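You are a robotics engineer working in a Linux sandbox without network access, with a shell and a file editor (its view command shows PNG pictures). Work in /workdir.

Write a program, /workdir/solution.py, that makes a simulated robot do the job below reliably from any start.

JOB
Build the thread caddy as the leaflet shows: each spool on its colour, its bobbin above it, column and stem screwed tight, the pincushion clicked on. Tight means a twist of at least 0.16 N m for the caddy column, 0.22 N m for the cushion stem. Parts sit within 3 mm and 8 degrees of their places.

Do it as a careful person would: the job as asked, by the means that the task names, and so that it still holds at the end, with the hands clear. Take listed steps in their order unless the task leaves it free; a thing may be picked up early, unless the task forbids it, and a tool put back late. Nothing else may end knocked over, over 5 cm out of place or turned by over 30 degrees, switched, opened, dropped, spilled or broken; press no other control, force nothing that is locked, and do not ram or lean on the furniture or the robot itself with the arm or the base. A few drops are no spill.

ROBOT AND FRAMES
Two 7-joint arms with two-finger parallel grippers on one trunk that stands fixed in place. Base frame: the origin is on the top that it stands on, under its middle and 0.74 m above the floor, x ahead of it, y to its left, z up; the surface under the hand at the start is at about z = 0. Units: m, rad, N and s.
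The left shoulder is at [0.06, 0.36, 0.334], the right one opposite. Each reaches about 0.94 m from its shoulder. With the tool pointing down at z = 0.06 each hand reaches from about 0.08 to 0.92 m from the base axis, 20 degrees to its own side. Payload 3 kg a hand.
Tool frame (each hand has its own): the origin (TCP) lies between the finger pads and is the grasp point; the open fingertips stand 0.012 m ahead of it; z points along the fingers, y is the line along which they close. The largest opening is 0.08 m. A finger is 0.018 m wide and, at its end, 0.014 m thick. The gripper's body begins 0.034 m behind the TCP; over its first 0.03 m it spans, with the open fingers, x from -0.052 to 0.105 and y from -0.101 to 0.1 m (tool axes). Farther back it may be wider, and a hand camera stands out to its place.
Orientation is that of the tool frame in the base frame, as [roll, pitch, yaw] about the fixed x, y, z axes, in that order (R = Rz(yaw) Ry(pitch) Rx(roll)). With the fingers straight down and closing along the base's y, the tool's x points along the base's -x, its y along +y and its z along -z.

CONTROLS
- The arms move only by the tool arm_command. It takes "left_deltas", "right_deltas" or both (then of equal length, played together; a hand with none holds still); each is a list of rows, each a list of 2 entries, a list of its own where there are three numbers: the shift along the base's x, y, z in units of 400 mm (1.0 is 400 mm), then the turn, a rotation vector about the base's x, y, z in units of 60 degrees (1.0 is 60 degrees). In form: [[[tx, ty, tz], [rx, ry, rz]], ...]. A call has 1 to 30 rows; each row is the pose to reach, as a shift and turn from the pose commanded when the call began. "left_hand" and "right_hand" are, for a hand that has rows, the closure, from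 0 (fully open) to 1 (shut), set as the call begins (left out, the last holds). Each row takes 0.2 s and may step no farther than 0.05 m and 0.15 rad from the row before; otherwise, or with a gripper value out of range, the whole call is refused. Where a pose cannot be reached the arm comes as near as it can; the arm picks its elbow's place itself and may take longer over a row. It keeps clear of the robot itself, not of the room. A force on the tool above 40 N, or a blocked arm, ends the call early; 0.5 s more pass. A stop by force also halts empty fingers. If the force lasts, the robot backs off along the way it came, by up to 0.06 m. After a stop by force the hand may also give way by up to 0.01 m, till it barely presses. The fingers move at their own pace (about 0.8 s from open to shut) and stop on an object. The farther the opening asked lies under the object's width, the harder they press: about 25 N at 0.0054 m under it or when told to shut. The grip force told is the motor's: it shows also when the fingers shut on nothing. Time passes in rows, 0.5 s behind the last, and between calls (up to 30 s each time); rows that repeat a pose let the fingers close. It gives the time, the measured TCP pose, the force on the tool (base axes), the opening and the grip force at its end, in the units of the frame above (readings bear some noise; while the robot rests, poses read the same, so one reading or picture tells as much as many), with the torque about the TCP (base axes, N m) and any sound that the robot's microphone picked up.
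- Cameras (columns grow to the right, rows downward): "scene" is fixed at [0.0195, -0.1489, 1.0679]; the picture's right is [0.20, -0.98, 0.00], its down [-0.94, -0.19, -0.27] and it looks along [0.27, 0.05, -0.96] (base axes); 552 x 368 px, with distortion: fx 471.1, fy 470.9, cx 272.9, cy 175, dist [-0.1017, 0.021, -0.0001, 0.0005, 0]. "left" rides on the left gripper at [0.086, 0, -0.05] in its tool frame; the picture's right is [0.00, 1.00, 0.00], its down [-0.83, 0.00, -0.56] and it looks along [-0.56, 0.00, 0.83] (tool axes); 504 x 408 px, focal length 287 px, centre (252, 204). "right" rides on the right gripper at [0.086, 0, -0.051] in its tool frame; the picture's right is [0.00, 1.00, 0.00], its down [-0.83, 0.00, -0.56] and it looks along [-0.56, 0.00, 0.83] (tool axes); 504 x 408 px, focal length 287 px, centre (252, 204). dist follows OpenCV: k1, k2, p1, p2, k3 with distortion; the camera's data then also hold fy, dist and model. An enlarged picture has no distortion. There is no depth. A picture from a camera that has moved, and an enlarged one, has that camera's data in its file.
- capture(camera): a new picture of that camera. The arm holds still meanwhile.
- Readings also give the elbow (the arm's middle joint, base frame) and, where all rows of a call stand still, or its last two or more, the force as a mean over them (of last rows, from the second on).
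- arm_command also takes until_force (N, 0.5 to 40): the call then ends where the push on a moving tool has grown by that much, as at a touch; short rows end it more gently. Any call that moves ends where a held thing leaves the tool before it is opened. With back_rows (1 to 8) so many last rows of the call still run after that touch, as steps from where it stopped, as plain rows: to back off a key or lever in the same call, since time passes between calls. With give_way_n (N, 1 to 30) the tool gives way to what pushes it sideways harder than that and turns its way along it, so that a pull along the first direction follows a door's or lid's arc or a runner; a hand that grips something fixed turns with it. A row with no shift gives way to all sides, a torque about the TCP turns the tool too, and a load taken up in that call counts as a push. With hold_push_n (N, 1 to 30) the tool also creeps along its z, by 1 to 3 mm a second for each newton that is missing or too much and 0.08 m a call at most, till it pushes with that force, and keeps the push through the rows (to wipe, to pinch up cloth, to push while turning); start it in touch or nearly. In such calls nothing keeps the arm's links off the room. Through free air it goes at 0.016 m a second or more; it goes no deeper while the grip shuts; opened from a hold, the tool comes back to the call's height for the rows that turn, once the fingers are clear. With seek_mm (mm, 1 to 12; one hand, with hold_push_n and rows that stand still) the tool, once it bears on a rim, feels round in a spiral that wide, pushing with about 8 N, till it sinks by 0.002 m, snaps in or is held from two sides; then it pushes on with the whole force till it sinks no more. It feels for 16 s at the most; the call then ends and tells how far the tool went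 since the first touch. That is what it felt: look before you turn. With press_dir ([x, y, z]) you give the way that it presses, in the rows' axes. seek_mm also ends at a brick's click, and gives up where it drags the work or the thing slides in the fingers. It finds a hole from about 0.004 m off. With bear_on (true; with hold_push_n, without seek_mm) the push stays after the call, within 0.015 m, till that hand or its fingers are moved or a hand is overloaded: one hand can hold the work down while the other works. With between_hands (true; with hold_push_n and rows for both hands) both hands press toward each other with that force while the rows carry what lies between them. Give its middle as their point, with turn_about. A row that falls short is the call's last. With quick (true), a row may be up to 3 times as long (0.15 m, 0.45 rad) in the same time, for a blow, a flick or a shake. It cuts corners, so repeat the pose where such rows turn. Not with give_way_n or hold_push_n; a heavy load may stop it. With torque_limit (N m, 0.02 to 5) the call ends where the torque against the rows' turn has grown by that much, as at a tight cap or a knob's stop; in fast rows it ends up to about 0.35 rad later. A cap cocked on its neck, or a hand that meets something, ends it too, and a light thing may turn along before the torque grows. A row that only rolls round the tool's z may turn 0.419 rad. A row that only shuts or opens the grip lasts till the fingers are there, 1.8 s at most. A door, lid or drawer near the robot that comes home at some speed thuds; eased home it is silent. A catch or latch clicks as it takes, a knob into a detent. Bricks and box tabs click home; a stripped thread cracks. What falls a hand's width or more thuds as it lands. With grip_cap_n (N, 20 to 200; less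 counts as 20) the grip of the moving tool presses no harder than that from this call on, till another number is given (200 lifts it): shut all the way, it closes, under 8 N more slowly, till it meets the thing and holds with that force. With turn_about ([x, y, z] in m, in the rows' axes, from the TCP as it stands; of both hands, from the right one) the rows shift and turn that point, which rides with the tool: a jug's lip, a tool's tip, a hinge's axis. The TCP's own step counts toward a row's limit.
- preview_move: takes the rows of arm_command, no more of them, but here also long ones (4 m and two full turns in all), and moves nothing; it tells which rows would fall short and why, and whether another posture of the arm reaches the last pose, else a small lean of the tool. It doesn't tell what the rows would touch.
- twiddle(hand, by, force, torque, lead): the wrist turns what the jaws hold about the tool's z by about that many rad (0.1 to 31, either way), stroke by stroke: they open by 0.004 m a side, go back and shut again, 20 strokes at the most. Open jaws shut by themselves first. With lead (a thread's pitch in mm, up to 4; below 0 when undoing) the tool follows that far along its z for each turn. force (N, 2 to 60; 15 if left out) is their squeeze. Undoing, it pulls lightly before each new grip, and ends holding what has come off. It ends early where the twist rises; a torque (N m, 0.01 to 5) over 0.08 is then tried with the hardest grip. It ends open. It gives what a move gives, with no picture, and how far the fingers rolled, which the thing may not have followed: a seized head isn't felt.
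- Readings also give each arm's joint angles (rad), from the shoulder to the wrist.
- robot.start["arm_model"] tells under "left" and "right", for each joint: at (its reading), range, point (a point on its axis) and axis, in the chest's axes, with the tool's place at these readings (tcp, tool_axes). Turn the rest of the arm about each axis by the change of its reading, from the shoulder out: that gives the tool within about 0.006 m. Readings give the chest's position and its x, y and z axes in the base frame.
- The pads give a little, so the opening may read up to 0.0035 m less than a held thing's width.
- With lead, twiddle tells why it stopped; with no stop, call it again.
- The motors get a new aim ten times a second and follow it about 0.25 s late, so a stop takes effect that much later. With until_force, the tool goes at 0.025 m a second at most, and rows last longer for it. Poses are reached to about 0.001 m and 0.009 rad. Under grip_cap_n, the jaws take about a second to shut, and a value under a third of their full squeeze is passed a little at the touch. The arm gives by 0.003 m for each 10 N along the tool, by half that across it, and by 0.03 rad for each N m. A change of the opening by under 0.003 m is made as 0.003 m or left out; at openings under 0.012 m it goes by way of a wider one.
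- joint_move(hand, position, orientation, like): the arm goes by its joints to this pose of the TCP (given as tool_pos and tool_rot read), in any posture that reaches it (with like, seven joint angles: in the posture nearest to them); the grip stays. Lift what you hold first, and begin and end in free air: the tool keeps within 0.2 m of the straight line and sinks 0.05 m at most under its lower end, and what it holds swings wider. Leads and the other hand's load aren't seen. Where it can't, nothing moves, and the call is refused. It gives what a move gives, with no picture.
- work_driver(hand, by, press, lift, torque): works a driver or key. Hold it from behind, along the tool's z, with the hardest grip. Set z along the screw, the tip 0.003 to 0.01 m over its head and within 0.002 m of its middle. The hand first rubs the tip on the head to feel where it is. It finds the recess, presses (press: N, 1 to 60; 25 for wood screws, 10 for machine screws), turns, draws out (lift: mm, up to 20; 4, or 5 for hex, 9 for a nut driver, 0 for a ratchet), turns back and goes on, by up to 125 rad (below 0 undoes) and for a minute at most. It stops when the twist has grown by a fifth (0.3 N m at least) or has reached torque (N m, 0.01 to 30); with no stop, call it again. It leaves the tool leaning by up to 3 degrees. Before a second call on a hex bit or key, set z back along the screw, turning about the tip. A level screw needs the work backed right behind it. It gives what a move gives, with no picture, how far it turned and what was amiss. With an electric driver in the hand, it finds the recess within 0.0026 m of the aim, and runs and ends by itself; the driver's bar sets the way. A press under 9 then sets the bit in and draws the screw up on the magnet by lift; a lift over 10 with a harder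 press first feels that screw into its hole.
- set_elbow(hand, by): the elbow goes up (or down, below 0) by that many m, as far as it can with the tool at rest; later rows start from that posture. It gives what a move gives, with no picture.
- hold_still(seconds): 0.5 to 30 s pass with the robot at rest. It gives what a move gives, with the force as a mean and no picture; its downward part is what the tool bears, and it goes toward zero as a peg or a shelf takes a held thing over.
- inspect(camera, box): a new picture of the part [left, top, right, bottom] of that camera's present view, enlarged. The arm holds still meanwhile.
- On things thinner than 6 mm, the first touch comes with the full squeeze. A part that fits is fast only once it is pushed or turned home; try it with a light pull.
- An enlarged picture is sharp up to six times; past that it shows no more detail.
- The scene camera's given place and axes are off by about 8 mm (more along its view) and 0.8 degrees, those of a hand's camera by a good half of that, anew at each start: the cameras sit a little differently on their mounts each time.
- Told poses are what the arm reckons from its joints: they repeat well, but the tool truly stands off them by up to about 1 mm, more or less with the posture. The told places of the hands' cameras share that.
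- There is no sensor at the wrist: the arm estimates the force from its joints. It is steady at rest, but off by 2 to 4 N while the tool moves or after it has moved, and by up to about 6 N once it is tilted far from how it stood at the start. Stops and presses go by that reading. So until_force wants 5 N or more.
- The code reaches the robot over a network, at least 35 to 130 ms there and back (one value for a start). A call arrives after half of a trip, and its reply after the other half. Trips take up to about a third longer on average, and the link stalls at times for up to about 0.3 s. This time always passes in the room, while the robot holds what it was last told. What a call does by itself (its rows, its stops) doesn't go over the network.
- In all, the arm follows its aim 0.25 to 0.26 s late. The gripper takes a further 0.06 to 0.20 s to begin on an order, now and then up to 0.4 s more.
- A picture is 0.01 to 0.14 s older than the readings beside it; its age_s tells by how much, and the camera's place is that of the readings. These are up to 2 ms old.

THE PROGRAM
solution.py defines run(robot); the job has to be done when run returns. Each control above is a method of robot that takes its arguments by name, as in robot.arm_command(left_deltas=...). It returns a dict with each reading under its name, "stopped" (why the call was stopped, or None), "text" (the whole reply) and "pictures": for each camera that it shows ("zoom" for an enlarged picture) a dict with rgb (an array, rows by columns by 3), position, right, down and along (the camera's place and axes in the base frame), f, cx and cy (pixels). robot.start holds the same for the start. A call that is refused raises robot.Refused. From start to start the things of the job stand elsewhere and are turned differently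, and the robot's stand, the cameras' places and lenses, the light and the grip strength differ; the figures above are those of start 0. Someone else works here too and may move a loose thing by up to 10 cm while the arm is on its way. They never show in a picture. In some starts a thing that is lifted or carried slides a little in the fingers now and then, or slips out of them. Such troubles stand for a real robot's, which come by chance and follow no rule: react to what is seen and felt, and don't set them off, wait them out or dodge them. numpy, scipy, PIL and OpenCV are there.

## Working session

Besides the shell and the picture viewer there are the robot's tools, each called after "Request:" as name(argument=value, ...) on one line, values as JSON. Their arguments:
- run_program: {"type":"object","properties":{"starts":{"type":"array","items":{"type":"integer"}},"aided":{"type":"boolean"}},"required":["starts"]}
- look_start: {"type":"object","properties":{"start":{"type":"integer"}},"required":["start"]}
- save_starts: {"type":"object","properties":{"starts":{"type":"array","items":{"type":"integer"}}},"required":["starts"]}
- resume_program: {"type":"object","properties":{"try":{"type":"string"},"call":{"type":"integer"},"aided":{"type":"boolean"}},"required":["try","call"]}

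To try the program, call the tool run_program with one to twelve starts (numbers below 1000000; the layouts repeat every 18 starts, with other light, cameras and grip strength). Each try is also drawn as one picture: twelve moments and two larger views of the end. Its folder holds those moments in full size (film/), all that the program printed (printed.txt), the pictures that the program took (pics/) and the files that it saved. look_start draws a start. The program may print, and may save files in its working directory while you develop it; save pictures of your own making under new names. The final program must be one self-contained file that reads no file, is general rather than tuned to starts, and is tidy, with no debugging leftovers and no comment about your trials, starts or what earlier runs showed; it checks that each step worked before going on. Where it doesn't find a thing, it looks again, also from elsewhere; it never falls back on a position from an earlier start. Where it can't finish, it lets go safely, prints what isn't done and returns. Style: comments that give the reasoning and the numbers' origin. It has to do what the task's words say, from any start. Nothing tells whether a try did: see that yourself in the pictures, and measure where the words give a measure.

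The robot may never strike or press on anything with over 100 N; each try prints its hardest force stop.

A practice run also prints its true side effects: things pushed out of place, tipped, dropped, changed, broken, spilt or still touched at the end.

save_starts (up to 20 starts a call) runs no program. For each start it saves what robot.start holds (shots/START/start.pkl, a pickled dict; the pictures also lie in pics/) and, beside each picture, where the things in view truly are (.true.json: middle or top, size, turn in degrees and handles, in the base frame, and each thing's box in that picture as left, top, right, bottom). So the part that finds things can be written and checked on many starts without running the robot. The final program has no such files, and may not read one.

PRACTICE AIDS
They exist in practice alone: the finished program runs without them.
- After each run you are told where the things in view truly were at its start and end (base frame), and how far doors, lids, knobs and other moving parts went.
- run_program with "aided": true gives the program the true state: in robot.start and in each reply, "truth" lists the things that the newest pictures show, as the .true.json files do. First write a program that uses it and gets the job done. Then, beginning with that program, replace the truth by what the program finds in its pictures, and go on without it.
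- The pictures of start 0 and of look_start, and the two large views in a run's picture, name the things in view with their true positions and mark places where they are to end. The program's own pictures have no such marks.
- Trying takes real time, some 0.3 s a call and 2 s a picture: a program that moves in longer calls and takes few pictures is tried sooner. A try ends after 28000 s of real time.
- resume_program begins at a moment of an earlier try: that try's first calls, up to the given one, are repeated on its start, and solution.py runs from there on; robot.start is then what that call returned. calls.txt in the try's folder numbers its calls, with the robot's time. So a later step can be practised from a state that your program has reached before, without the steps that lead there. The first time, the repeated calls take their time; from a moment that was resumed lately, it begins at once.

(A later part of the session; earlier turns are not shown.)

Request:
run_program(starts=[72,73,74,76,78,79,80,81,82,83,88,89])

```text
start 72: the program ran to its end; ended at 1368 s after 759 calls; force stops 0; side effects: none; picture: runs/036_start72/film.png
truly, at the start (base frame, m): caddy tier middle [0.383, -0.416, 0.043], turned -85.0 degrees; silk spool middle [0.283, -0.304, 0.029], turned -85.0 degrees; silk bobbin middle [0.179, 0.096, 0.01], turned -173.0 degrees; silk spool middle [0.369, 0.035, 0.029], turned -91.0 degrees; silk bobbin middle [0.281, -0.356, 0.01], turned 88.0 degrees; silk spool middle [0.296, 0.189, 0.029], turned -91.0 degrees; silk spool middle [0.294, 0.033, 0.029], turned -91.0 degrees; silk bobbin middle [0.234, -0.372, 0.01], turned 5.0 degrees; silk spool middle [0.343, -0.297, 0.029], turned -85.0 degrees; silk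 bobbin middle [0.196, 0.194, 0.01], turned -91.0 degrees; silk spool middle [0.295, 0.111, 0.029], turned -91.0 degrees; silk bobbin middle [0.292, -0.413, 0.01], turned 23.0 degrees; silk spool middle [0.25, 0.184, 0.029], turned -117.0 degrees; silk bobbin middle [0.194, 0.032, 0.01], turned -91.0 degrees; silk spool middle [0.247, 0.085, 0.029], turned -75.0 degrees; silk bobbin middle [0.19, 0.14, 0.01], turned -91.0 degrees
truly, at the end (base frame, m): caddy tier middle [0.258, -0.125, 0.149], turned -84.0 degrees; silk spool middle [0.205, -0.13, 0.047], turned 52.0 degrees; silk bobbin middle [0.205, -0.13, 0.078], turned -150.0 degrees; silk spool middle [0.246, -0.177, 0.047], turned 137.0 degrees; silk spool middle [0.237, -0.077, 0.047], turned -109.0 degrees; silk spool middle [0.213, -0.13, 0.145], turned 110.0 degrees; silk bobbin middle [0.214, -0.129, 0.176], turned 128.0 degrees; silk spool middle [0.284, -0.161, 0.145], turned -153.0 degrees; silk bobbin middle [0.284, -0.162, 0.176], turned -105.0 degrees; silk spool middle [0.277, -0.084, 0.145], turned -38.0 degrees; silk bobbin middle [0.276, -0.084, 0.176], turned -25.0 degrees; cushion stem middle [0.258, -0.126, 0.179], turned -120.0 degrees; pincushion middle [0.258, -0.126, 0.231], turned 74.0 degrees
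tier: the tier is not where it was
The caddy is built.

start 73: the program ran to its end; ended at 1288 s after 757 calls; force stops 0; side effects: none; picture: runs/036_start73/film.png
truly, at the start (base frame, m): caddy tier middle [0.386, -0.203, 0.043], turned -94.0 degrees; silk spool middle [0.305, -0.076, 0.029], turned -94.0 degrees; silk bobbin middle [0.341, 0.274, 0.01], turned -30.0 degrees; silk spool middle [0.458, 0.278, 0.029], turned -94.0 degrees; silk bobbin middle [0.26, -0.099, 0.01], turned 75.0 degrees; silk spool middle [0.394, 0.437, 0.029], turned -94.0 degrees; silk spool middle [0.383, 0.281, 0.029], turned -94.0 degrees; silk bobbin middle [0.296, -0.155, 0.01], turned -38.0 degrees; silk spool middle [0.365, -0.079, 0.029], turned -94.0 degrees; silk bobbin middle [0.295, 0.448, 0.01], turned -94.0 degrees; silk spool middle [0.388, 0.359, 0.029], turned -94.0 degrees; silk spool middle [0.34, 0.413, 0.029], turned -94.0 degrees; silk bobbin middle [0.261, 0.355, 0.01], turned 132.0 degrees; silk spool middle [0.333, 0.318, 0.029], turned -94.0 degrees; silk bobbin middle [0.286, 0.395, 0.01], turned -94.0 degrees; caddy column middle [0.472, 0.433, 0.065], turned -94.0 degrees
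truly, at the end (base frame, m): caddy tier middle [0.309, 0.105, 0.149], turned -93.0 degrees; silk spool middle [0.256, 0.109, 0.047], turned 42.0 degrees; silk bobbin middle [0.256, 0.109, 0.078], turned 75.0 degrees; silk spool middle [0.288, 0.056, 0.047], turned 130.0 degrees; silk spool middle [0.349, 0.071, 0.047], turned 150.0 degrees; silk spool middle [0.355, 0.132, 0.047], turned 140.0 degrees; silk bobbin middle [0.355, 0.132, 0.078], turned 17.0 degrees; silk spool middle [0.297, 0.156, 0.047], turned -158.0 degrees; silk bobbin middle [0.297, 0.156, 0.078], turned -119.0 degrees; silk spool middle [0.264, 0.107, 0.145], turned -128.0 degrees; silk bobbin middle [0.264, 0.107, 0.176], turned 20.0 degrees; silk spool middle [0.329, 0.065, 0.145], turned -54.0 degrees; silk bobbin middle [0.329, 0.066, 0.176], turned 58.0 degrees; silk spool middle [0.333, 0.143, 0.145], turned 89.0 degrees; silk bobbin middle [0.333, 0.143, 0.176], turned 124.0 degrees; caddy column middle [0.309, 0.105, 0.083], turned 15.0 degrees
yellow bobbin: the yellow bobbin is not where it was
The caddy is built.

start 74: the program ran to its end; ended at 1256 s after 729 calls; force stops 0; side effects: none; picture: runs/036_start74/film.png
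truly, at the start (base frame, m): caddy tier middle [0.446, -0.255, 0.043], turned -79.0 degrees; silk spool middle [0.346, -0.155, 0.029], turned 44.0 degrees; silk bobbin middle [0.262, 0.251, 0.01], turned -89.0 degrees; silk spool middle [0.438, 0.204, 0.029], turned -89.0 degrees; silk bobbin middle [0.337, -0.225, 0.01], turned 94.0 degrees; silk spool middle [0.36, 0.356, 0.029], turned -89.0 degrees; silk spool middle [0.363, 0.2, 0.029], turned -89.0 degrees; silk bobbin middle [0.281, -0.162, 0.01], turned -79.0 degrees; silk spool middle [0.394, -0.141, 0.029], turned -79.0 degrees; silk bobbin middle [0.249, 0.361, 0.01], turned -122.0 degrees; silk spool middle [0.362, 0.278, 0.029], turned -89.0 degrees; silk bobbin middle [0.323, -0.272, 0.01], turned -166.0 degrees; silk spool middle [0.309, 0.327, 0.029], turned -89.0 degrees; silk bobbin middle [0.263, 0.212, 0.01], turned 120.0 degrees; silk spool middle [0.31, 0.232, 0.029], turned -89.0 degrees; silk bobbin middle [0.256, 0.304, 0.01], turned -89.0 degrees
truly, at the end (base frame, m): caddy tier middle [0.314, 0.021, 0.149], turned -93.0 degrees; silk spool middle [0.261, 0.024, 0.047], turned -137.0 degrees; silk bobbin middle [0.261, 0.024, 0.078], turned -119.0 degrees; silk spool middle [0.295, -0.028, 0.047], turned 159.0 degrees; silk bobbin middle [0.296, -0.029, 0.078], turned 20.0 degrees; silk spool middle [0.356, -0.011, 0.047], turned -19.0 degrees; silk bobbin middle [0.355, -0.011, 0.078], turned 105.0 degrees; silk spool middle [0.358, 0.051, 0.047], turned 138.0 degrees; silk spool middle [0.3, 0.073, 0.047], turned -158.0 degrees; silk bobbin middle [0.3, 0.072, 0.078], turned -56.0 degrees; silk spool middle [0.269, 0.024, 0.145], turned 48.0 degrees; silk spool middle [0.334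, -0.019, 0.145], turned 46.0 degrees; silk bobbin middle [0.334, -0.018, 0.176], turned -133.0 degrees; silk spool middle [0.338, 0.059, 0.145], turned 90.0 degrees; silk bobbin middle [0.338, 0.059, 0.176], turned -32.0 degrees; caddy column middle [0.314, 0.021, 0.083], turned 19.0 degrees
yellow bobbin: the left arm would fall short
The caddy is built.

start 76: the program ran to its end; ended at 1780 s after 1066 calls; force stops 0; side effects: none; picture: runs/036_start76/film.png
truly, at the start (base frame, m): caddy tier middle [0.385, -0.035, 0.043], turned -84.0 degrees; silk spool middle [0.282, 0.074, 0.029], turned -84.0 degrees; silk bobbin middle [0.194, 0.485, 0.01], turned -88.0 degrees; silk spool middle [0.37, 0.441, 0.029], turned -88.0 degrees; silk bobbin middle [0.281, 0.024, 0.01], turned 1.0 degrees; silk spool middle [0.291, 0.592, 0.029], turned -88.0 degrees; silk spool middle [0.296, 0.436, 0.029], turned -88.0 degrees; silk spool middle [0.341, 0.083, 0.029], turned -84.0 degrees; silk bobbin middle [0.191, 0.592, 0.01], turned -88.0 degrees; silk spool middle [0.293, 0.514, 0.029], turned -88.0 degrees; silk spool middle [0.24, 0.562, 0.029], turned -88.0 degrees; silk bobbin middle [0.242, 0.413, 0.01], turned 52.0 degrees; silk spool middle [0.243, 0.467, 0.029], turned -88.0 degrees; silk bobbin middle [0.187, 0.538, 0.01], turned -88.0 degrees; caddy column middle [0.369, 0.596, 0.065], turned -88.0 degrees; cushion stem middle [0.406, 0.088, 0.047], turned -84.0 degrees
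truly, at the end (base frame, m): caddy tier middle [0.252, 0.252, 0.149], turned -83.0 degrees; silk spool middle [0.199, 0.246, 0.047], turned 101.0 degrees; silk bobbin middle [0.199, 0.246, 0.078], turned -95.0 degrees; silk spool middle [0.242, 0.2, 0.047], turned -51.0 degrees; silk spool middle [0.298, 0.226, 0.047], turned -162.0 degrees; silk bobbin middle [0.298, 0.226, 0.078], turned -62.0 degrees; silk spool middle [0.291, 0.287, 0.047], turned 9.0 degrees; silk bobbin middle [0.291, 0.287, 0.078], turned -150.0 degrees; silk spool middle [0.23, 0.3, 0.047], turned -107.0 degrees; silk bobbin middle [0.231, 0.3, 0.078], turned 36.0 degrees; silk spool middle [0.208, 0.246, 0.145], turned 105.0 degrees; silk bobbin middle [0.208, 0.247, 0.176], turned 83.0 degrees; silk spool middle [0.279, 0.216, 0.145], turned -82.0 degrees; silk bobbin middle [0.28, 0.215, 0.176], turned -46.0 degrees; silk spool middle [0.27, 0.293, 0.145], turned 16.0 degrees; silk bobbin middle [0.27, 0.293, 0.176], turned -70.0 degrees
teal bobbin: the teal bobbin is not where it was
red bobbin: the left arm would fall short
purple spool: the left arm was stopped: stopped in row 4 (left hand): the held thing left the tool; the commanded pose is now the measured one
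purple spool: the purple spool does not find its pin
The caddy is built.

start 78: the program ran to its end; ended at 1441 s after 806 calls; force stops 0; side effects: none; picture: runs/036_start78/film.png
truly, at the start (base frame, m): caddy tier middle [0.347, -0.171, 0.043], turned -91.0 degrees; silk spool middle [0.242, -0.066, 0.029], turned -180.0 degrees; silk bobbin middle [0.213, 0.345, 0.01], turned 68.0 degrees; silk spool middle [0.388, 0.314, 0.029], turned -91.0 degrees; silk bobbin middle [0.221, -0.112, 0.01], turned 102.0 degrees; silk spool middle [0.314, 0.468, 0.029], turned -91.0 degrees; silk spool middle [0.312, 0.312, 0.029], turned -91.0 degrees; silk bobbin middle [0.224, -0.158, 0.01], turned 129.0 degrees; silk spool middle [0.318, -0.048, 0.029], turned -91.0 degrees; silk bobbin middle [0.214, 0.473, 0.01], turned -91.0 degrees; silk spool middle [0.313, 0.39, 0.029], turned -91.0 degrees; silk bobbin middle [0.176, -0.155, 0.01], turned 11.0 degrees; silk spool middle [0.265, 0.394, 0.029], turned 136.0 degrees; silk bobbin middle [0.233, 0.292, 0.01], turned 115.0 degrees; silk spool middle [0.261, 0.345, 0.029], turned -91.0 degrees; silk bobbin middle [0.213, 0.405, 0.01], turned 37.0 degrees
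truly, at the end (base frame, m): caddy tier middle [0.251, 0.131, 0.149], turned -91.0 degrees; silk spool middle [0.198, 0.131, 0.047], turned -52.0 degrees; silk bobbin middle [0.198, 0.131, 0.078], turned -63.0 degrees; silk spool middle [0.234, 0.08, 0.047], turned 159.0 degrees; silk bobbin middle [0.234, 0.08, 0.078], turned -167.0 degrees; silk spool middle [0.293, 0.099, 0.047], turned 168.0 degrees; silk spool middle [0.294, 0.161, 0.047], turned 147.0 degrees; silk bobbin middle [0.235, 0.181, 0.078], turned 108.0 degrees; silk spool middle [0.206, 0.131, 0.145], turned 108.0 degrees; silk bobbin middle [0.207, 0.131, 0.176], turned -90.0 degrees; silk spool middle [0.273, 0.091, 0.145], turned 106.0 degrees; silk bobbin middle [0.273, 0.092, 0.176], turned 105.0 degrees; silk spool middle [0.274, 0.169, 0.145], turned -166.0 degrees; silk bobbin middle [0.274, 0.169, 0.176], turned 57.0 degrees; caddy column middle [0.251, 0.13, 0.083], turned -171.0 degrees; cushion stem middle [0.251, 0.13, 0.179], turned 58.0 degrees
red bobbin: the right arm would fall short
The caddy is built.

start 79: the program ran to its end; ended at 1618 s after 917 calls; force stops 0; side effects: none; picture: runs/036_start79/film.png
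truly, at the start (base frame, m): caddy tier middle [0.365, -0.035, 0.043], turned -86.0 degrees; silk spool middle [0.268, 0.079, 0.029], turned -86.0 degrees; silk bobbin middle [0.179, 0.487, 0.01], turned -91.0 degrees; silk spool middle [0.352, 0.434, 0.029], turned -91.0 degrees; silk bobbin middle [0.231, 0.021, 0.01], turned -168.0 degrees; silk spool middle [0.281, 0.588, 0.029], turned -91.0 degrees; silk spool middle [0.277, 0.432, 0.029], turned -91.0 degrees; silk bobbin middle [0.199, 0.081, 0.01], turned -35.0 degrees; silk spool middle [0.328, 0.085, 0.029], turned -86.0 degrees; silk bobbin middle [0.176, 0.587, 0.01], turned -38.0 degrees; silk spool middle [0.279, 0.51, 0.029], turned -91.0 degrees; silk bobbin middle [0.268, -0.021, 0.01], turned 153.0 degrees; silk spool middle [0.228, 0.561, 0.029], turned -91.0 degrees; silk bobbin middle [0.177, 0.432, 0.01], turned -91.0 degrees; silk spool middle [0.226, 0.466, 0.029], turned -91.0 degrees; silk bobbin middle [0.184, 0.525, 0.01], turned 50.0 degrees
truly, at the end (base frame, m): caddy tier middle [0.242, 0.251, 0.149], turned -84.0 degrees; silk spool middle [0.189, 0.247, 0.047], turned 98.0 degrees; silk bobbin middle [0.189, 0.247, 0.078], turned 46.0 degrees; silk spool middle [0.229, 0.2, 0.047], turned -67.0 degrees; silk bobbin middle [0.23, 0.2, 0.078], turned 72.0 degrees; silk spool middle [0.286, 0.224, 0.047], turned 135.0 degrees; silk bobbin middle [0.287, 0.224, 0.078], turned -28.0 degrees; silk spool middle [0.282, 0.287, 0.047], turned -37.0 degrees; silk bobbin middle [0.282, 0.286, 0.078], turned 35.0 degrees; silk spool middle [0.221, 0.301, 0.047], turned -120.0 degrees; silk bobbin middle [0.221, 0.301, 0.078], turned 174.0 degrees; silk spool middle [0.197, 0.246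, 0.145], turned -72.0 degrees; silk bobbin middle [0.197, 0.247, 0.176], turned 116.0 degrees; silk spool middle [0.268, 0.214, 0.145], turned -125.0 degrees; silk bobbin middle [0.268, 0.214, 0.176], turned -178.0 degrees; silk spool middle [0.261, 0.291, 0.145], turned 168.0 degrees
yellow spool: the yellow spool is not where it was
The caddy is built.

start 80: the program ran to its end; ended at 1263 s after 724 calls; force stops 1, the hardest at 40 N; side effects: none; picture: runs/036_start80/film.png
truly, at the start (base frame, m): caddy tier middle [0.362, -0.19, 0.043], turned -85.0 degrees; silk spool middle [0.261, -0.079, 0.029], turned -85.0 degrees; silk bobbin middle [0.279, 0.256, 0.01], turned -130.0 degrees; silk spool middle [0.413, 0.271, 0.029], turned -92.0 degrees; silk bobbin middle [0.263, -0.16, 0.01], turned 44.0 degrees; silk spool middle [0.343, 0.426, 0.029], turned -92.0 degrees; silk spool middle [0.338, 0.27, 0.029], turned -92.0 degrees; silk bobbin middle [0.206, -0.082, 0.01], turned -85.0 degrees; silk spool middle [0.32, -0.071, 0.029], turned -85.0 degrees; silk bobbin middle [0.243, 0.433, 0.01], turned -92.0 degrees; silk spool middle [0.34, 0.348, 0.029], turned -92.0 degrees; silk bobbin middle [0.246, -0.121, 0.01], turned -179.0 degrees; silk spool middle [0.29, 0.399, 0.029], turned -92.0 degrees; silk bobbin middle [0.233, 0.311, 0.01], turned -121.0 degrees; silk spool middle [0.285, 0.328, 0.029], turned 54.0 degrees; silk bobbin middle [0.236, 0.379, 0.01], turned -92.0 degrees
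truly, at the end (base frame, m): caddy tier middle [0.273, 0.088, 0.149], turned -93.0 degrees; silk spool middle [0.22, 0.09, 0.047], turned 53.0 degrees; silk bobbin middle [0.22, 0.09, 0.078], turned -169.0 degrees; silk spool middle [0.255, 0.039, 0.047], turned 136.0 degrees; silk spool middle [0.315, 0.056, 0.047], turned -12.0 degrees; silk spool middle [0.317, 0.119, 0.047], turned 138.0 degrees; silk bobbin middle [0.317, 0.119, 0.078], turned 43.0 degrees; silk spool middle [0.258, 0.139, 0.047], turned -168.0 degrees; silk bobbin middle [0.259, 0.14, 0.078], turned -125.0 degrees; silk spool middle [0.228, 0.091, 0.145], turned 55.0 degrees; silk bobbin middle [0.229, 0.091, 0.176], turned -76.0 degrees; silk spool middle [0.294, 0.048, 0.145], turned -133.0 degrees; silk bobbin middle [0.294, 0.049, 0.176], turned 178.0 degrees; silk spool middle [0.298, 0.126, 0.145], turned 62.0 degrees; silk bobbin middle [0.298, 0.126, 0.176], turned -16.0 degrees; caddy column middle [0.273, 0.089, 0.083], turned -164.0 degrees
The caddy is built.

start 81: the program ran to its end; ended at 1489 s after 808 calls; force stops 0; side effects: none; picture: runs/036_start81/film.png
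truly, at the start (base frame, m): caddy tier middle [0.438, -0.274, 0.043], turned -84.0 degrees; silk spool middle [0.317, -0.168, 0.029], turned 33.0 degrees; silk bobbin middle [0.246, 0.245, 0.01], turned -84.0 degrees; silk spool middle [0.425, 0.212, 0.029], turned -84.0 degrees; silk bobbin middle [0.264, -0.222, 0.01], turned -30.0 degrees; silk spool middle [0.336, 0.357, 0.029], turned -84.0 degrees; silk bobbin middle [0.178, -0.35, 0.006], turned -82.0 degrees; silk spool middle [0.351, 0.202, 0.029], turned -84.0 degrees; silk bobbin middle [0.264, -0.162, 0.01], turned -100.0 degrees; silk spool middle [0.396, -0.155, 0.029], turned -84.0 degrees; silk bobbin middle [0.236, 0.352, 0.01], turned -84.0 degrees; silk spool middle [0.343, 0.28, 0.029], turned -84.0 degrees; silk bobbin middle [0.279, -0.275, 0.01], turned -68.0 degrees; silk spool middle [0.287, 0.324, 0.029], turned -84.0 degrees; silk spool middle [0.294, 0.257, 0.029], turned -46.0 degrees; silk bobbin middle [0.236, 0.297, 0.01], turned -84.0 degrees
truly, at the end (base frame, m): caddy tier middle [0.309, 0.015, 0.149], turned -85.0 degrees; silk spool middle [0.256, 0.011, 0.047], turned 8.0 degrees; silk bobbin middle [0.328, 0.056, 0.176], turned -167.0 degrees; silk spool middle [0.296, -0.036, 0.047], turned 153.0 degrees; silk bobbin middle [0.256, 0.011, 0.078], turned -11.0 degrees; silk spool middle [0.354, -0.012, 0.047], turned -9.0 degrees; silk bobbin middle [0.354, -0.012, 0.078], turned -138.0 degrees; silk spool middle [0.348, 0.05, 0.047], turned 150.0 degrees; silk spool middle [0.288, 0.065, 0.047], turned -101.0 degrees; silk bobbin middle [0.289, 0.065, 0.078], turned -121.0 degrees; silk spool middle [0.264, 0.012, 0.145], turned 61.0 degrees; silk bobbin middle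 [0.265, 0.011, 0.176], turned 147.0 degrees; silk spool middle [0.335, -0.021, 0.145], turned 49.0 degrees; silk bobbin middle [0.335, -0.021, 0.176], turned 80.0 degrees; silk spool middle [0.328, 0.056, 0.145], turned 149.0 degrees; silk bobbin middle [0.297, -0.036, 0.078], turned -149.0 degrees
yellow bobbin: the left arm would fall short
yellow bobbin: the left arm would fall short
yellow bobbin: the left arm would fall short
yellow bobbin: the left arm would fall short
yellow bobbin: the left arm would fall short
orange bobbin: the orange bobbin is not where it was
The caddy is built.

start 82: the program ran to its end; ended at 1466 s after 863 calls; force stops 0; side effects: none; picture: runs/036_start82/film.png
truly, at the start (base frame, m): caddy tier middle [0.366, -0.09, 0.043], turned -93.0 degrees; silk spool middle [0.256, 0.037, 0.029], turned -74.0 degrees; silk bobbin middle [0.223, 0.462, 0.01], turned 134.0 degrees; silk spool middle [0.425, 0.392, 0.029], turned -93.0 degrees; silk bobbin middle [0.239, -0.011, 0.01], turned -165.0 degrees; silk spool middle [0.357, 0.549, 0.029], turned -93.0 degrees; silk bobbin middle [0.129, -0.18, 0.006], turned 40.0 degrees; silk spool middle [0.35, 0.393, 0.029], turned -93.0 degrees; silk bobbin middle [0.273, -0.045, 0.01], turned -94.0 degrees; silk spool middle [0.342, 0.033, 0.029], turned -93.0 degrees; silk bobbin middle [0.287, 0.561, 0.01], turned -47.0 degrees; silk spool middle [0.353, 0.471, 0.029], turned -93.0 degrees; silk bobbin middle [0.222, -0.073, 0.01], turned -93.0 degrees; silk spool middle [0.301, 0.484, 0.029], turned 88.0 degrees; silk bobbin middle [0.296, 0.387, 0.01], turned -48.0 degrees; silk spool middle [0.299, 0.428, 0.029], turned -93.0 degrees
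truly, at the end (base frame, m): caddy tier middle [0.28, 0.214, 0.149], turned -92.0 degrees; silk spool middle [0.228, 0.218, 0.047], turned 81.0 degrees; silk bobbin middle [0.227, 0.217, 0.078], turned -141.0 degrees; silk spool middle [0.261, 0.165, 0.047], turned -66.0 degrees; silk bobbin middle [0.261, 0.165, 0.078], turned -16.0 degrees; silk spool middle [0.321, 0.181, 0.047], turned 166.0 degrees; silk spool middle [0.325, 0.243, 0.047], turned -57.0 degrees; silk spool middle [0.268, 0.266, 0.047], turned -167.0 degrees; silk spool middle [0.236, 0.216, 0.145], turned 147.0 degrees; silk bobbin middle [0.236, 0.216, 0.176], turned 75.0 degrees; silk spool middle [0.302, 0.175, 0.145], turned 10.0 degrees; silk bobbin middle [0.302, 0.174, 0.176], turned -160.0 degrees; silk spool middle [0.304, 0.253, 0.145], turned 37.0 degrees; silk bobbin middle [0.304, 0.253, 0.176], turned -61.0 degrees; caddy column middle [0.28, 0.214, 0.083], turned -107.0 degrees; cushion stem middle [0.28, 0.214, 0.179], turned 107.0 degrees
teal bobbin: the teal bobbin is not where it was
The caddy is built.

start 83: the program ran to its end; ended at 1394 s after 794 calls; force stops 0; side effects: none; picture: runs/036_start83/film.png
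truly, at the start (base frame, m): caddy tier middle [0.391, -0.142, 0.043], turned -84.0 degrees; silk spool middle [0.297, -0.13, 0.029], turned -87.0 degrees; silk bobbin middle [0.198, 0.371, 0.01], turned 51.0 degrees; silk spool middle [0.401, 0.332, 0.029], turned -88.0 degrees; silk bobbin middle [0.234, -0.123, 0.01], turned 133.0 degrees; silk spool middle [0.321, 0.482, 0.029], turned -88.0 degrees; silk spool middle [0.326, 0.326, 0.029], turned -88.0 degrees; silk bobbin middle [0.21, -0.028, 0.01], turned 155.0 degrees; silk spool middle [0.348, -0.024, 0.029], turned -84.0 degrees; silk bobbin middle [0.248, 0.495, 0.01], turned 47.0 degrees; silk spool middle [0.323, 0.404, 0.029], turned -88.0 degrees; silk bobbin middle [0.3, -0.058, 0.01], turned 145.0 degrees; silk spool middle [0.27, 0.453, 0.029], turned -88.0 degrees; silk bobbin middle [0.226, 0.321, 0.01], turned -88.0 degrees; silk spool middle [0.273, 0.358, 0.029], turned -88.0 degrees; silk bobbin middle [0.261, 0.411, 0.01], turned -58.0 degrees
truly, at the end (base frame, m): caddy tier middle [0.272, 0.142, 0.149], turned -87.0 degrees; silk bobbin middle [0.218, 0.14, 0.078], turned -179.0 degrees; silk spool middle [0.257, 0.091, 0.047], turned 162.0 degrees; silk spool middle [0.315, 0.112, 0.047], turned -166.0 degrees; silk spool middle [0.314, 0.175, 0.047], turned 146.0 degrees; silk bobbin middle [0.314, 0.174, 0.078], turned 7.0 degrees; silk spool middle [0.254, 0.192, 0.047], turned -110.0 degrees; silk bobbin middle [0.254, 0.192, 0.078], turned -132.0 degrees; silk spool middle [0.227, 0.14, 0.145], turned -56.0 degrees; silk bobbin middle [0.227, 0.14, 0.176], turned -102.0 degrees; silk spool middle [0.296, 0.104, 0.145], turned -162.0 degrees; silk bobbin middle [0.296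, 0.105, 0.176], turned -164.0 degrees; silk spool middle [0.293, 0.182, 0.145], turned 111.0 degrees; silk bobbin middle [0.292, 0.182, 0.176], turned 67.0 degrees; caddy column middle [0.272, 0.142, 0.083], turned -146.0 degrees; cushion stem middle [0.272, 0.142, 0.179], turned -129.0 degrees
The caddy is built.

start 88: the program ran to its end; ended at 1422 s after 841 calls; force stops 0; side effects: none; picture: runs/036_start88/film.png
truly, at the start (base frame, m): caddy tier middle [0.403, -0.107, 0.043], turned -93.0 degrees; silk spool middle [0.33, 0.013, 0.029], turned 177.0 degrees; silk bobbin middle [0.271, 0.429, 0.01], turned -97.0 degrees; silk spool middle [0.461, 0.376, 0.029], turned -93.0 degrees; silk bobbin middle [0.269, 0.021, 0.01], turned -51.0 degrees; silk spool middle [0.394, 0.532, 0.029], turned -93.0 degrees; silk bobbin middle [0.074, -0.158, 0.006], turned -147.0 degrees; silk spool middle [0.386, 0.376, 0.029], turned -93.0 degrees; silk bobbin middle [0.307, -0.036, 0.01], turned 114.0 degrees; silk spool middle [0.379, 0.016, 0.029], turned -93.0 degrees; silk bobbin middle [0.27, 0.536, 0.01], turned 107.0 degrees; silk spool middle [0.39, 0.454, 0.029], turned -93.0 degrees; silk bobbin middle [0.302, -0.093, 0.01], turned 50.0 degrees; silk spool middle [0.341, 0.46, 0.029], turned 14.0 degrees; silk bobbin middle [0.27, 0.391, 0.01], turned 36.0 degrees; silk spool middle [0.339, 0.389, 0.029], turned -94.0 degrees
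truly, at the end (base frame, m): caddy tier middle [0.318, 0.197, 0.149], turned -93.0 degrees; silk spool middle [0.265, 0.2, 0.047], turned -49.0 degrees; silk bobbin middle [0.265, 0.2, 0.078], turned 169.0 degrees; silk spool middle [0.299, 0.148, 0.047], turned -65.0 degrees; silk bobbin middle [0.299, 0.148, 0.078], turned 75.0 degrees; silk spool middle [0.359, 0.164, 0.047], turned 166.0 degrees; silk spool middle [0.362, 0.226, 0.047], turned -63.0 degrees; silk bobbin middle [0.362, 0.227, 0.078], turned 81.0 degrees; silk spool middle [0.304, 0.248, 0.047], turned -108.0 degrees; silk bobbin middle [0.304, 0.248, 0.078], turned 33.0 degrees; silk spool middle [0.273, 0.199, 0.145], turned -25.0 degrees; silk bobbin middle [0.273, 0.199, 0.176], turned -180.0 degrees; silk spool middle [0.338, 0.157, 0.145], turned -8.0 degrees; silk bobbin middle [0.338, 0.157, 0.176], turned -97.0 degrees; silk spool middle [0.343, 0.235, 0.145], turned -15.0 degrees; silk bobbin middle [0.342, 0.234, 0.176], turned -44.0 degrees
The caddy is built.

start 89: the program ran to its end; ended at 1147 s after 694 calls; force stops 0; side effects: none; picture: runs/036_start89/film.png
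truly, at the start (base frame, m): caddy tier middle [0.447, -0.271, 0.043], turned -83.0 degrees; silk spool middle [0.344, -0.163, 0.029], turned -83.0 degrees; silk bobbin middle [0.267, 0.255, 0.01], turned 99.0 degrees; silk spool middle [0.426, 0.214, 0.029], turned -85.0 degrees; silk bobbin middle [0.296, -0.224, 0.01], turned -83.0 degrees; silk spool middle [0.339, 0.36, 0.029], turned -85.0 degrees; silk bobbin middle [0.294, -0.403, 0.006], turned -127.0 degrees; silk spool middle [0.351, 0.205, 0.029], turned -85.0 degrees; silk bobbin middle [0.342, -0.223, 0.01], turned -37.0 degrees; silk spool middle [0.403, -0.154, 0.029], turned -83.0 degrees; silk bobbin middle [0.239, 0.356, 0.01], turned -85.0 degrees; silk spool middle [0.345, 0.282, 0.029], turned -85.0 degrees; silk bobbin middle [0.302, -0.279, 0.01], turned -83.0 degrees; silk spool middle [0.294, 0.306, 0.029], turned 57.0 degrees; silk bobbin middle [0.242, 0.185, 0.01], turned 6.0 degrees; silk spool middle [0.305, 0.195, 0.029], turned 121.0 degrees
truly, at the end (base frame, m): caddy tier middle [0.311, 0.015, 0.149], turned -78.0 degrees; silk spool middle [0.258, 0.009, 0.047], turned 106.0 degrees; silk bobbin middle [0.258, 0.009, 0.078], turned -174.0 degrees; silk spool middle [0.301, -0.037, 0.047], turned 151.0 degrees; silk bobbin middle [0.301, -0.037, 0.078], turned -78.0 degrees; silk spool middle [0.357, -0.011, 0.047], turned 144.0 degrees; silk bobbin middle [0.358, -0.011, 0.078], turned 61.0 degrees; silk spool middle [0.35, 0.051, 0.047], turned -98.0 degrees; silk bobbin middle [0.351, 0.051, 0.078], turned -30.0 degrees; silk spool middle [0.29, 0.063, 0.047], turned -170.0 degrees; silk bobbin middle [0.29, 0.063, 0.078], turned -101.0 degrees; silk spool middle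 [0.267, 0.006, 0.145], turned 62.0 degrees; silk bobbin middle [0.268, 0.005, 0.176], turned -81.0 degrees; silk spool middle [0.342, -0.018, 0.145], turned -165.0 degrees; silk bobbin middle [0.341, -0.018, 0.176], turned -133.0 degrees; silk spool middle [0.325, 0.058, 0.145], turned 131.0 degrees
The caddy is built.
```

```bash
cd /workdir; ls runs | tail -15; ls runs/036_start80; grep -n -i "passed its limit\|leant\|force" runs/036_start80/log.txt | head -20; cat runs/036_start80/printed.txt | tail -30
```

```text
033_start59
034_start59
035_start59
036_start72
036_start73
036_start74
036_start76
036_start78
036_start79
036_start80
036_start81
036_start82
036_start83
036_start88
036_start89
calls.txt
film
film.png
log.txt
pics
printed.txt
shot000.pkl
shot001.pkl
shot002.pkl
shot003.pkl
shot004.pkl
shot005.pkl
shot006.pkl
shot007.pkl
shot008.pkl
shot009.pkl
shot010.pkl
shot011.pkl
shot012.pkl
shot013.pkl
shot014.pkl
shot015.pkl
shot016.pkl
shot017.pkl
shot018.pkl
shot019.pkl
shot020.pkl
shot021.pkl
shot022.pkl
shot023.pkl
shot024.pkl
shot025.pkl
shot026.pkl
shot027.pkl
shot028.pkl
shot029.pkl
shot030.pkl
shot031.pkl
shot032.pkl
shot033.pkl
shot034.pkl
shot035.pkl
shot036.pkl
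shot037.pkl
shot038.pkl
shot039.pkl
shot040.pkl
shot041.pkl
shot042.pkl
shot043.pkl
shot044.pkl
shot045.pkl
shot046.pkl
shot047.pkl
shot048.pkl
shot049.pkl
shot050.pkl
shot051.pkl
shot052.pkl
shot053.pkl
shot054.pkl
shot055.pkl
shot056.pkl
shot057.pkl
shot058.pkl
shot059.pkl
shot060.pkl
shot061.pkl
shot062.pkl
shot063.pkl
shot064.pkl
shot065.pkl
shot066.pkl
shot067.pkl
shot068.pkl
shot069.pkl
shot070.pkl
shot071.pkl
shot072.pkl
shot073.pkl
shot074.pkl
shot075.pkl
shot076.pkl
shot077.pkl
shot078.pkl
shot079.pkl
shot080.pkl
shot081.pkl
shot082.pkl
shot083.pkl
shot084.pkl
shot085.pkl
shot086.pkl
shot087.pkl
shot088.pkl
shot089.pkl
shot090.pkl
shot091.pkl
shot092.pkl
shot093.pkl
shot094.pkl
shot095.pkl
shot096.pkl
shot097.pkl
shot098.pkl
shot099.pkl
shot100.pkl
shot101.pkl
shot102.pkl
shot103.pkl
shot104.pkl
shot105.pkl
shot106.pkl
shot107.pkl
shot108.pkl
shot109.pkl
shot110.pkl
shot111.pkl
shot112.pkl
shot113.pkl
shot114.pkl
shot115.pkl
shot116.pkl
shot117.pkl
shot118.pkl
shot119.pkl
shot120.pkl
shot121.pkl
shot122.pkl
shot123.pkl
shot124.pkl
shot125.pkl
shot126.pkl
shot127.pkl
shot128.pkl
shot129.pkl
shot130.pkl
shot131.pkl
shot132.pkl
shot133.pkl
shot134.pkl
shot135.pkl
shot136.pkl
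shot137.pkl
shot138.pkl
shot139.pkl
shot140.pkl
shot141.pkl
shot142.pkl
shot143.pkl
shot144.pkl
shot145.pkl
shot146.pkl
shot147.pkl
shot148.pkl
shot149.pkl
shot150.pkl
shot151.pkl
shot152.pkl
shot153.pkl
shot154.pkl
solution.py
state.pkl
83:  c57 t107 l arm_c {'until_force': 7} -> [421.6 424.7 150.7] gap 41.0 F[-0.2 -0.2  0.7] g0  
91:  c63 t113 l arm_c {'until_force': 7} -> [421.6 425.5  94.7] gap 41.0 F[-1.5 -0.9  1.1] g0  
113:  c80 t130 l arm_c {'until_force': 7} -> [273.   88.8 117.9] gap 28.8 F[-1.9 -2.9  2.8] g41  
125:  c91 t150 r arm_c {'until_force': 7} -> [273.6  89.1 173.4] gap 41.0 F[-0.1 -1.1 -0.5] g0  
130:  c94 t153 r arm_c {'until_force': 7} -> [273.7  89.4 117.2] gap 41.0 F[ 0.  -0.4  0.3] g0  
134:  c97 t217 r twidd {'by': 30, 'force': 20, 'torque': 0.2, 'lead': 1.25} -> [272.6  89.7 112.7] gap 45.0 F[ 0.7 -2.2  0.9] g0  
136:  c98 t267 r twidd {'by': 30, 'force': 20, 'torque': 0.2, 'lead': 1.25} -> [273.   89.2 111.7] gap 45.0 F[ 0.5 -0.3  0.3] g0  the twist at the wrist rose to the torque asked for
138:  c99 t280 r twidd {'by': 1, 'force': 60, 'torque': 0.32, 'lead': 1.25} -> [273.2  89.5 111.5] gap 44.6 F[ 0.4 -1.3  0. ] g0  the twist at the wrist rose to the torque asked for
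150:  c107 t292 r arm_c {'until_force': 7} -> [320.5 -71.7  79.4] gap 40.7 F[ 0.9 -0.6  0.1] g0  
155:  c110 t295 r arm_c {'until_force': 7} -> [320.6 -71.3  49.5] gap 40.7 F[ 0.1 -0.9  0.6] g0  
175:  c125 t311 r arm_c {'until_force': 7} -> [258.5 139.8 127. ] gap 28.1 F[ 0.9 -1.8  0.9] g41  
177:  c126 t314 r arm_c {'until_force': 7} -> [258.5 139.7  67.3] gap 28.1 F[ 0.4 -1.   1.3] g41  
193:  c136 t326 r arm_c {'until_force': 7} -> [338.1 269.   79. ] gap 39.2 F[ 1.1 -0.6  0.8] g0  
198:  c139 t329 r arm_c {'until_force': 7} -> [338.3 269.4  48.8] gap 39.2 F[ 1.2 -0.2  0.1] g0  
216:  c152 t344 r arm_c {'until_force': 7} -> [316.7 118.8 126.7] gap 28.1 F[ 1.  -1.4  0. ] g41  
218:  c153 t347 r arm_c {'until_force': 7} -> [317.1 119.3  67.1] gap 28.1 F[ 1.3 -2.2 -0.4] g41  stopped in row 13 (right hand): the force on the tool changed by as much as was asked; the commanded pose now lies on the row's line, as far along as 
219:  c154 t348 r arm_c {'until_force': 7} -> [317.2 119.4  67.1] gap 28.1 F[ 0.6 -3.1  2.5] g41  
236:  c165 t362 r arm_c {'until_force': 7} -> [342.5 425.4  78.9] gap 38.9 F[ 2.1 -1.2  2.2] g0  
242:  c169 t366 r arm_c {'until_force': 7} -> [342.  424.8  48.5] gap 38.9 F[ 0.5 -1.5  0.6] g0  
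263:  c186 t384 r arm_c {'until_force': 7} -> [315.7  55.8 127. ] gap 28.1 F[ 0.  -1.2 -0.2] g41  
The caddy is built.
```

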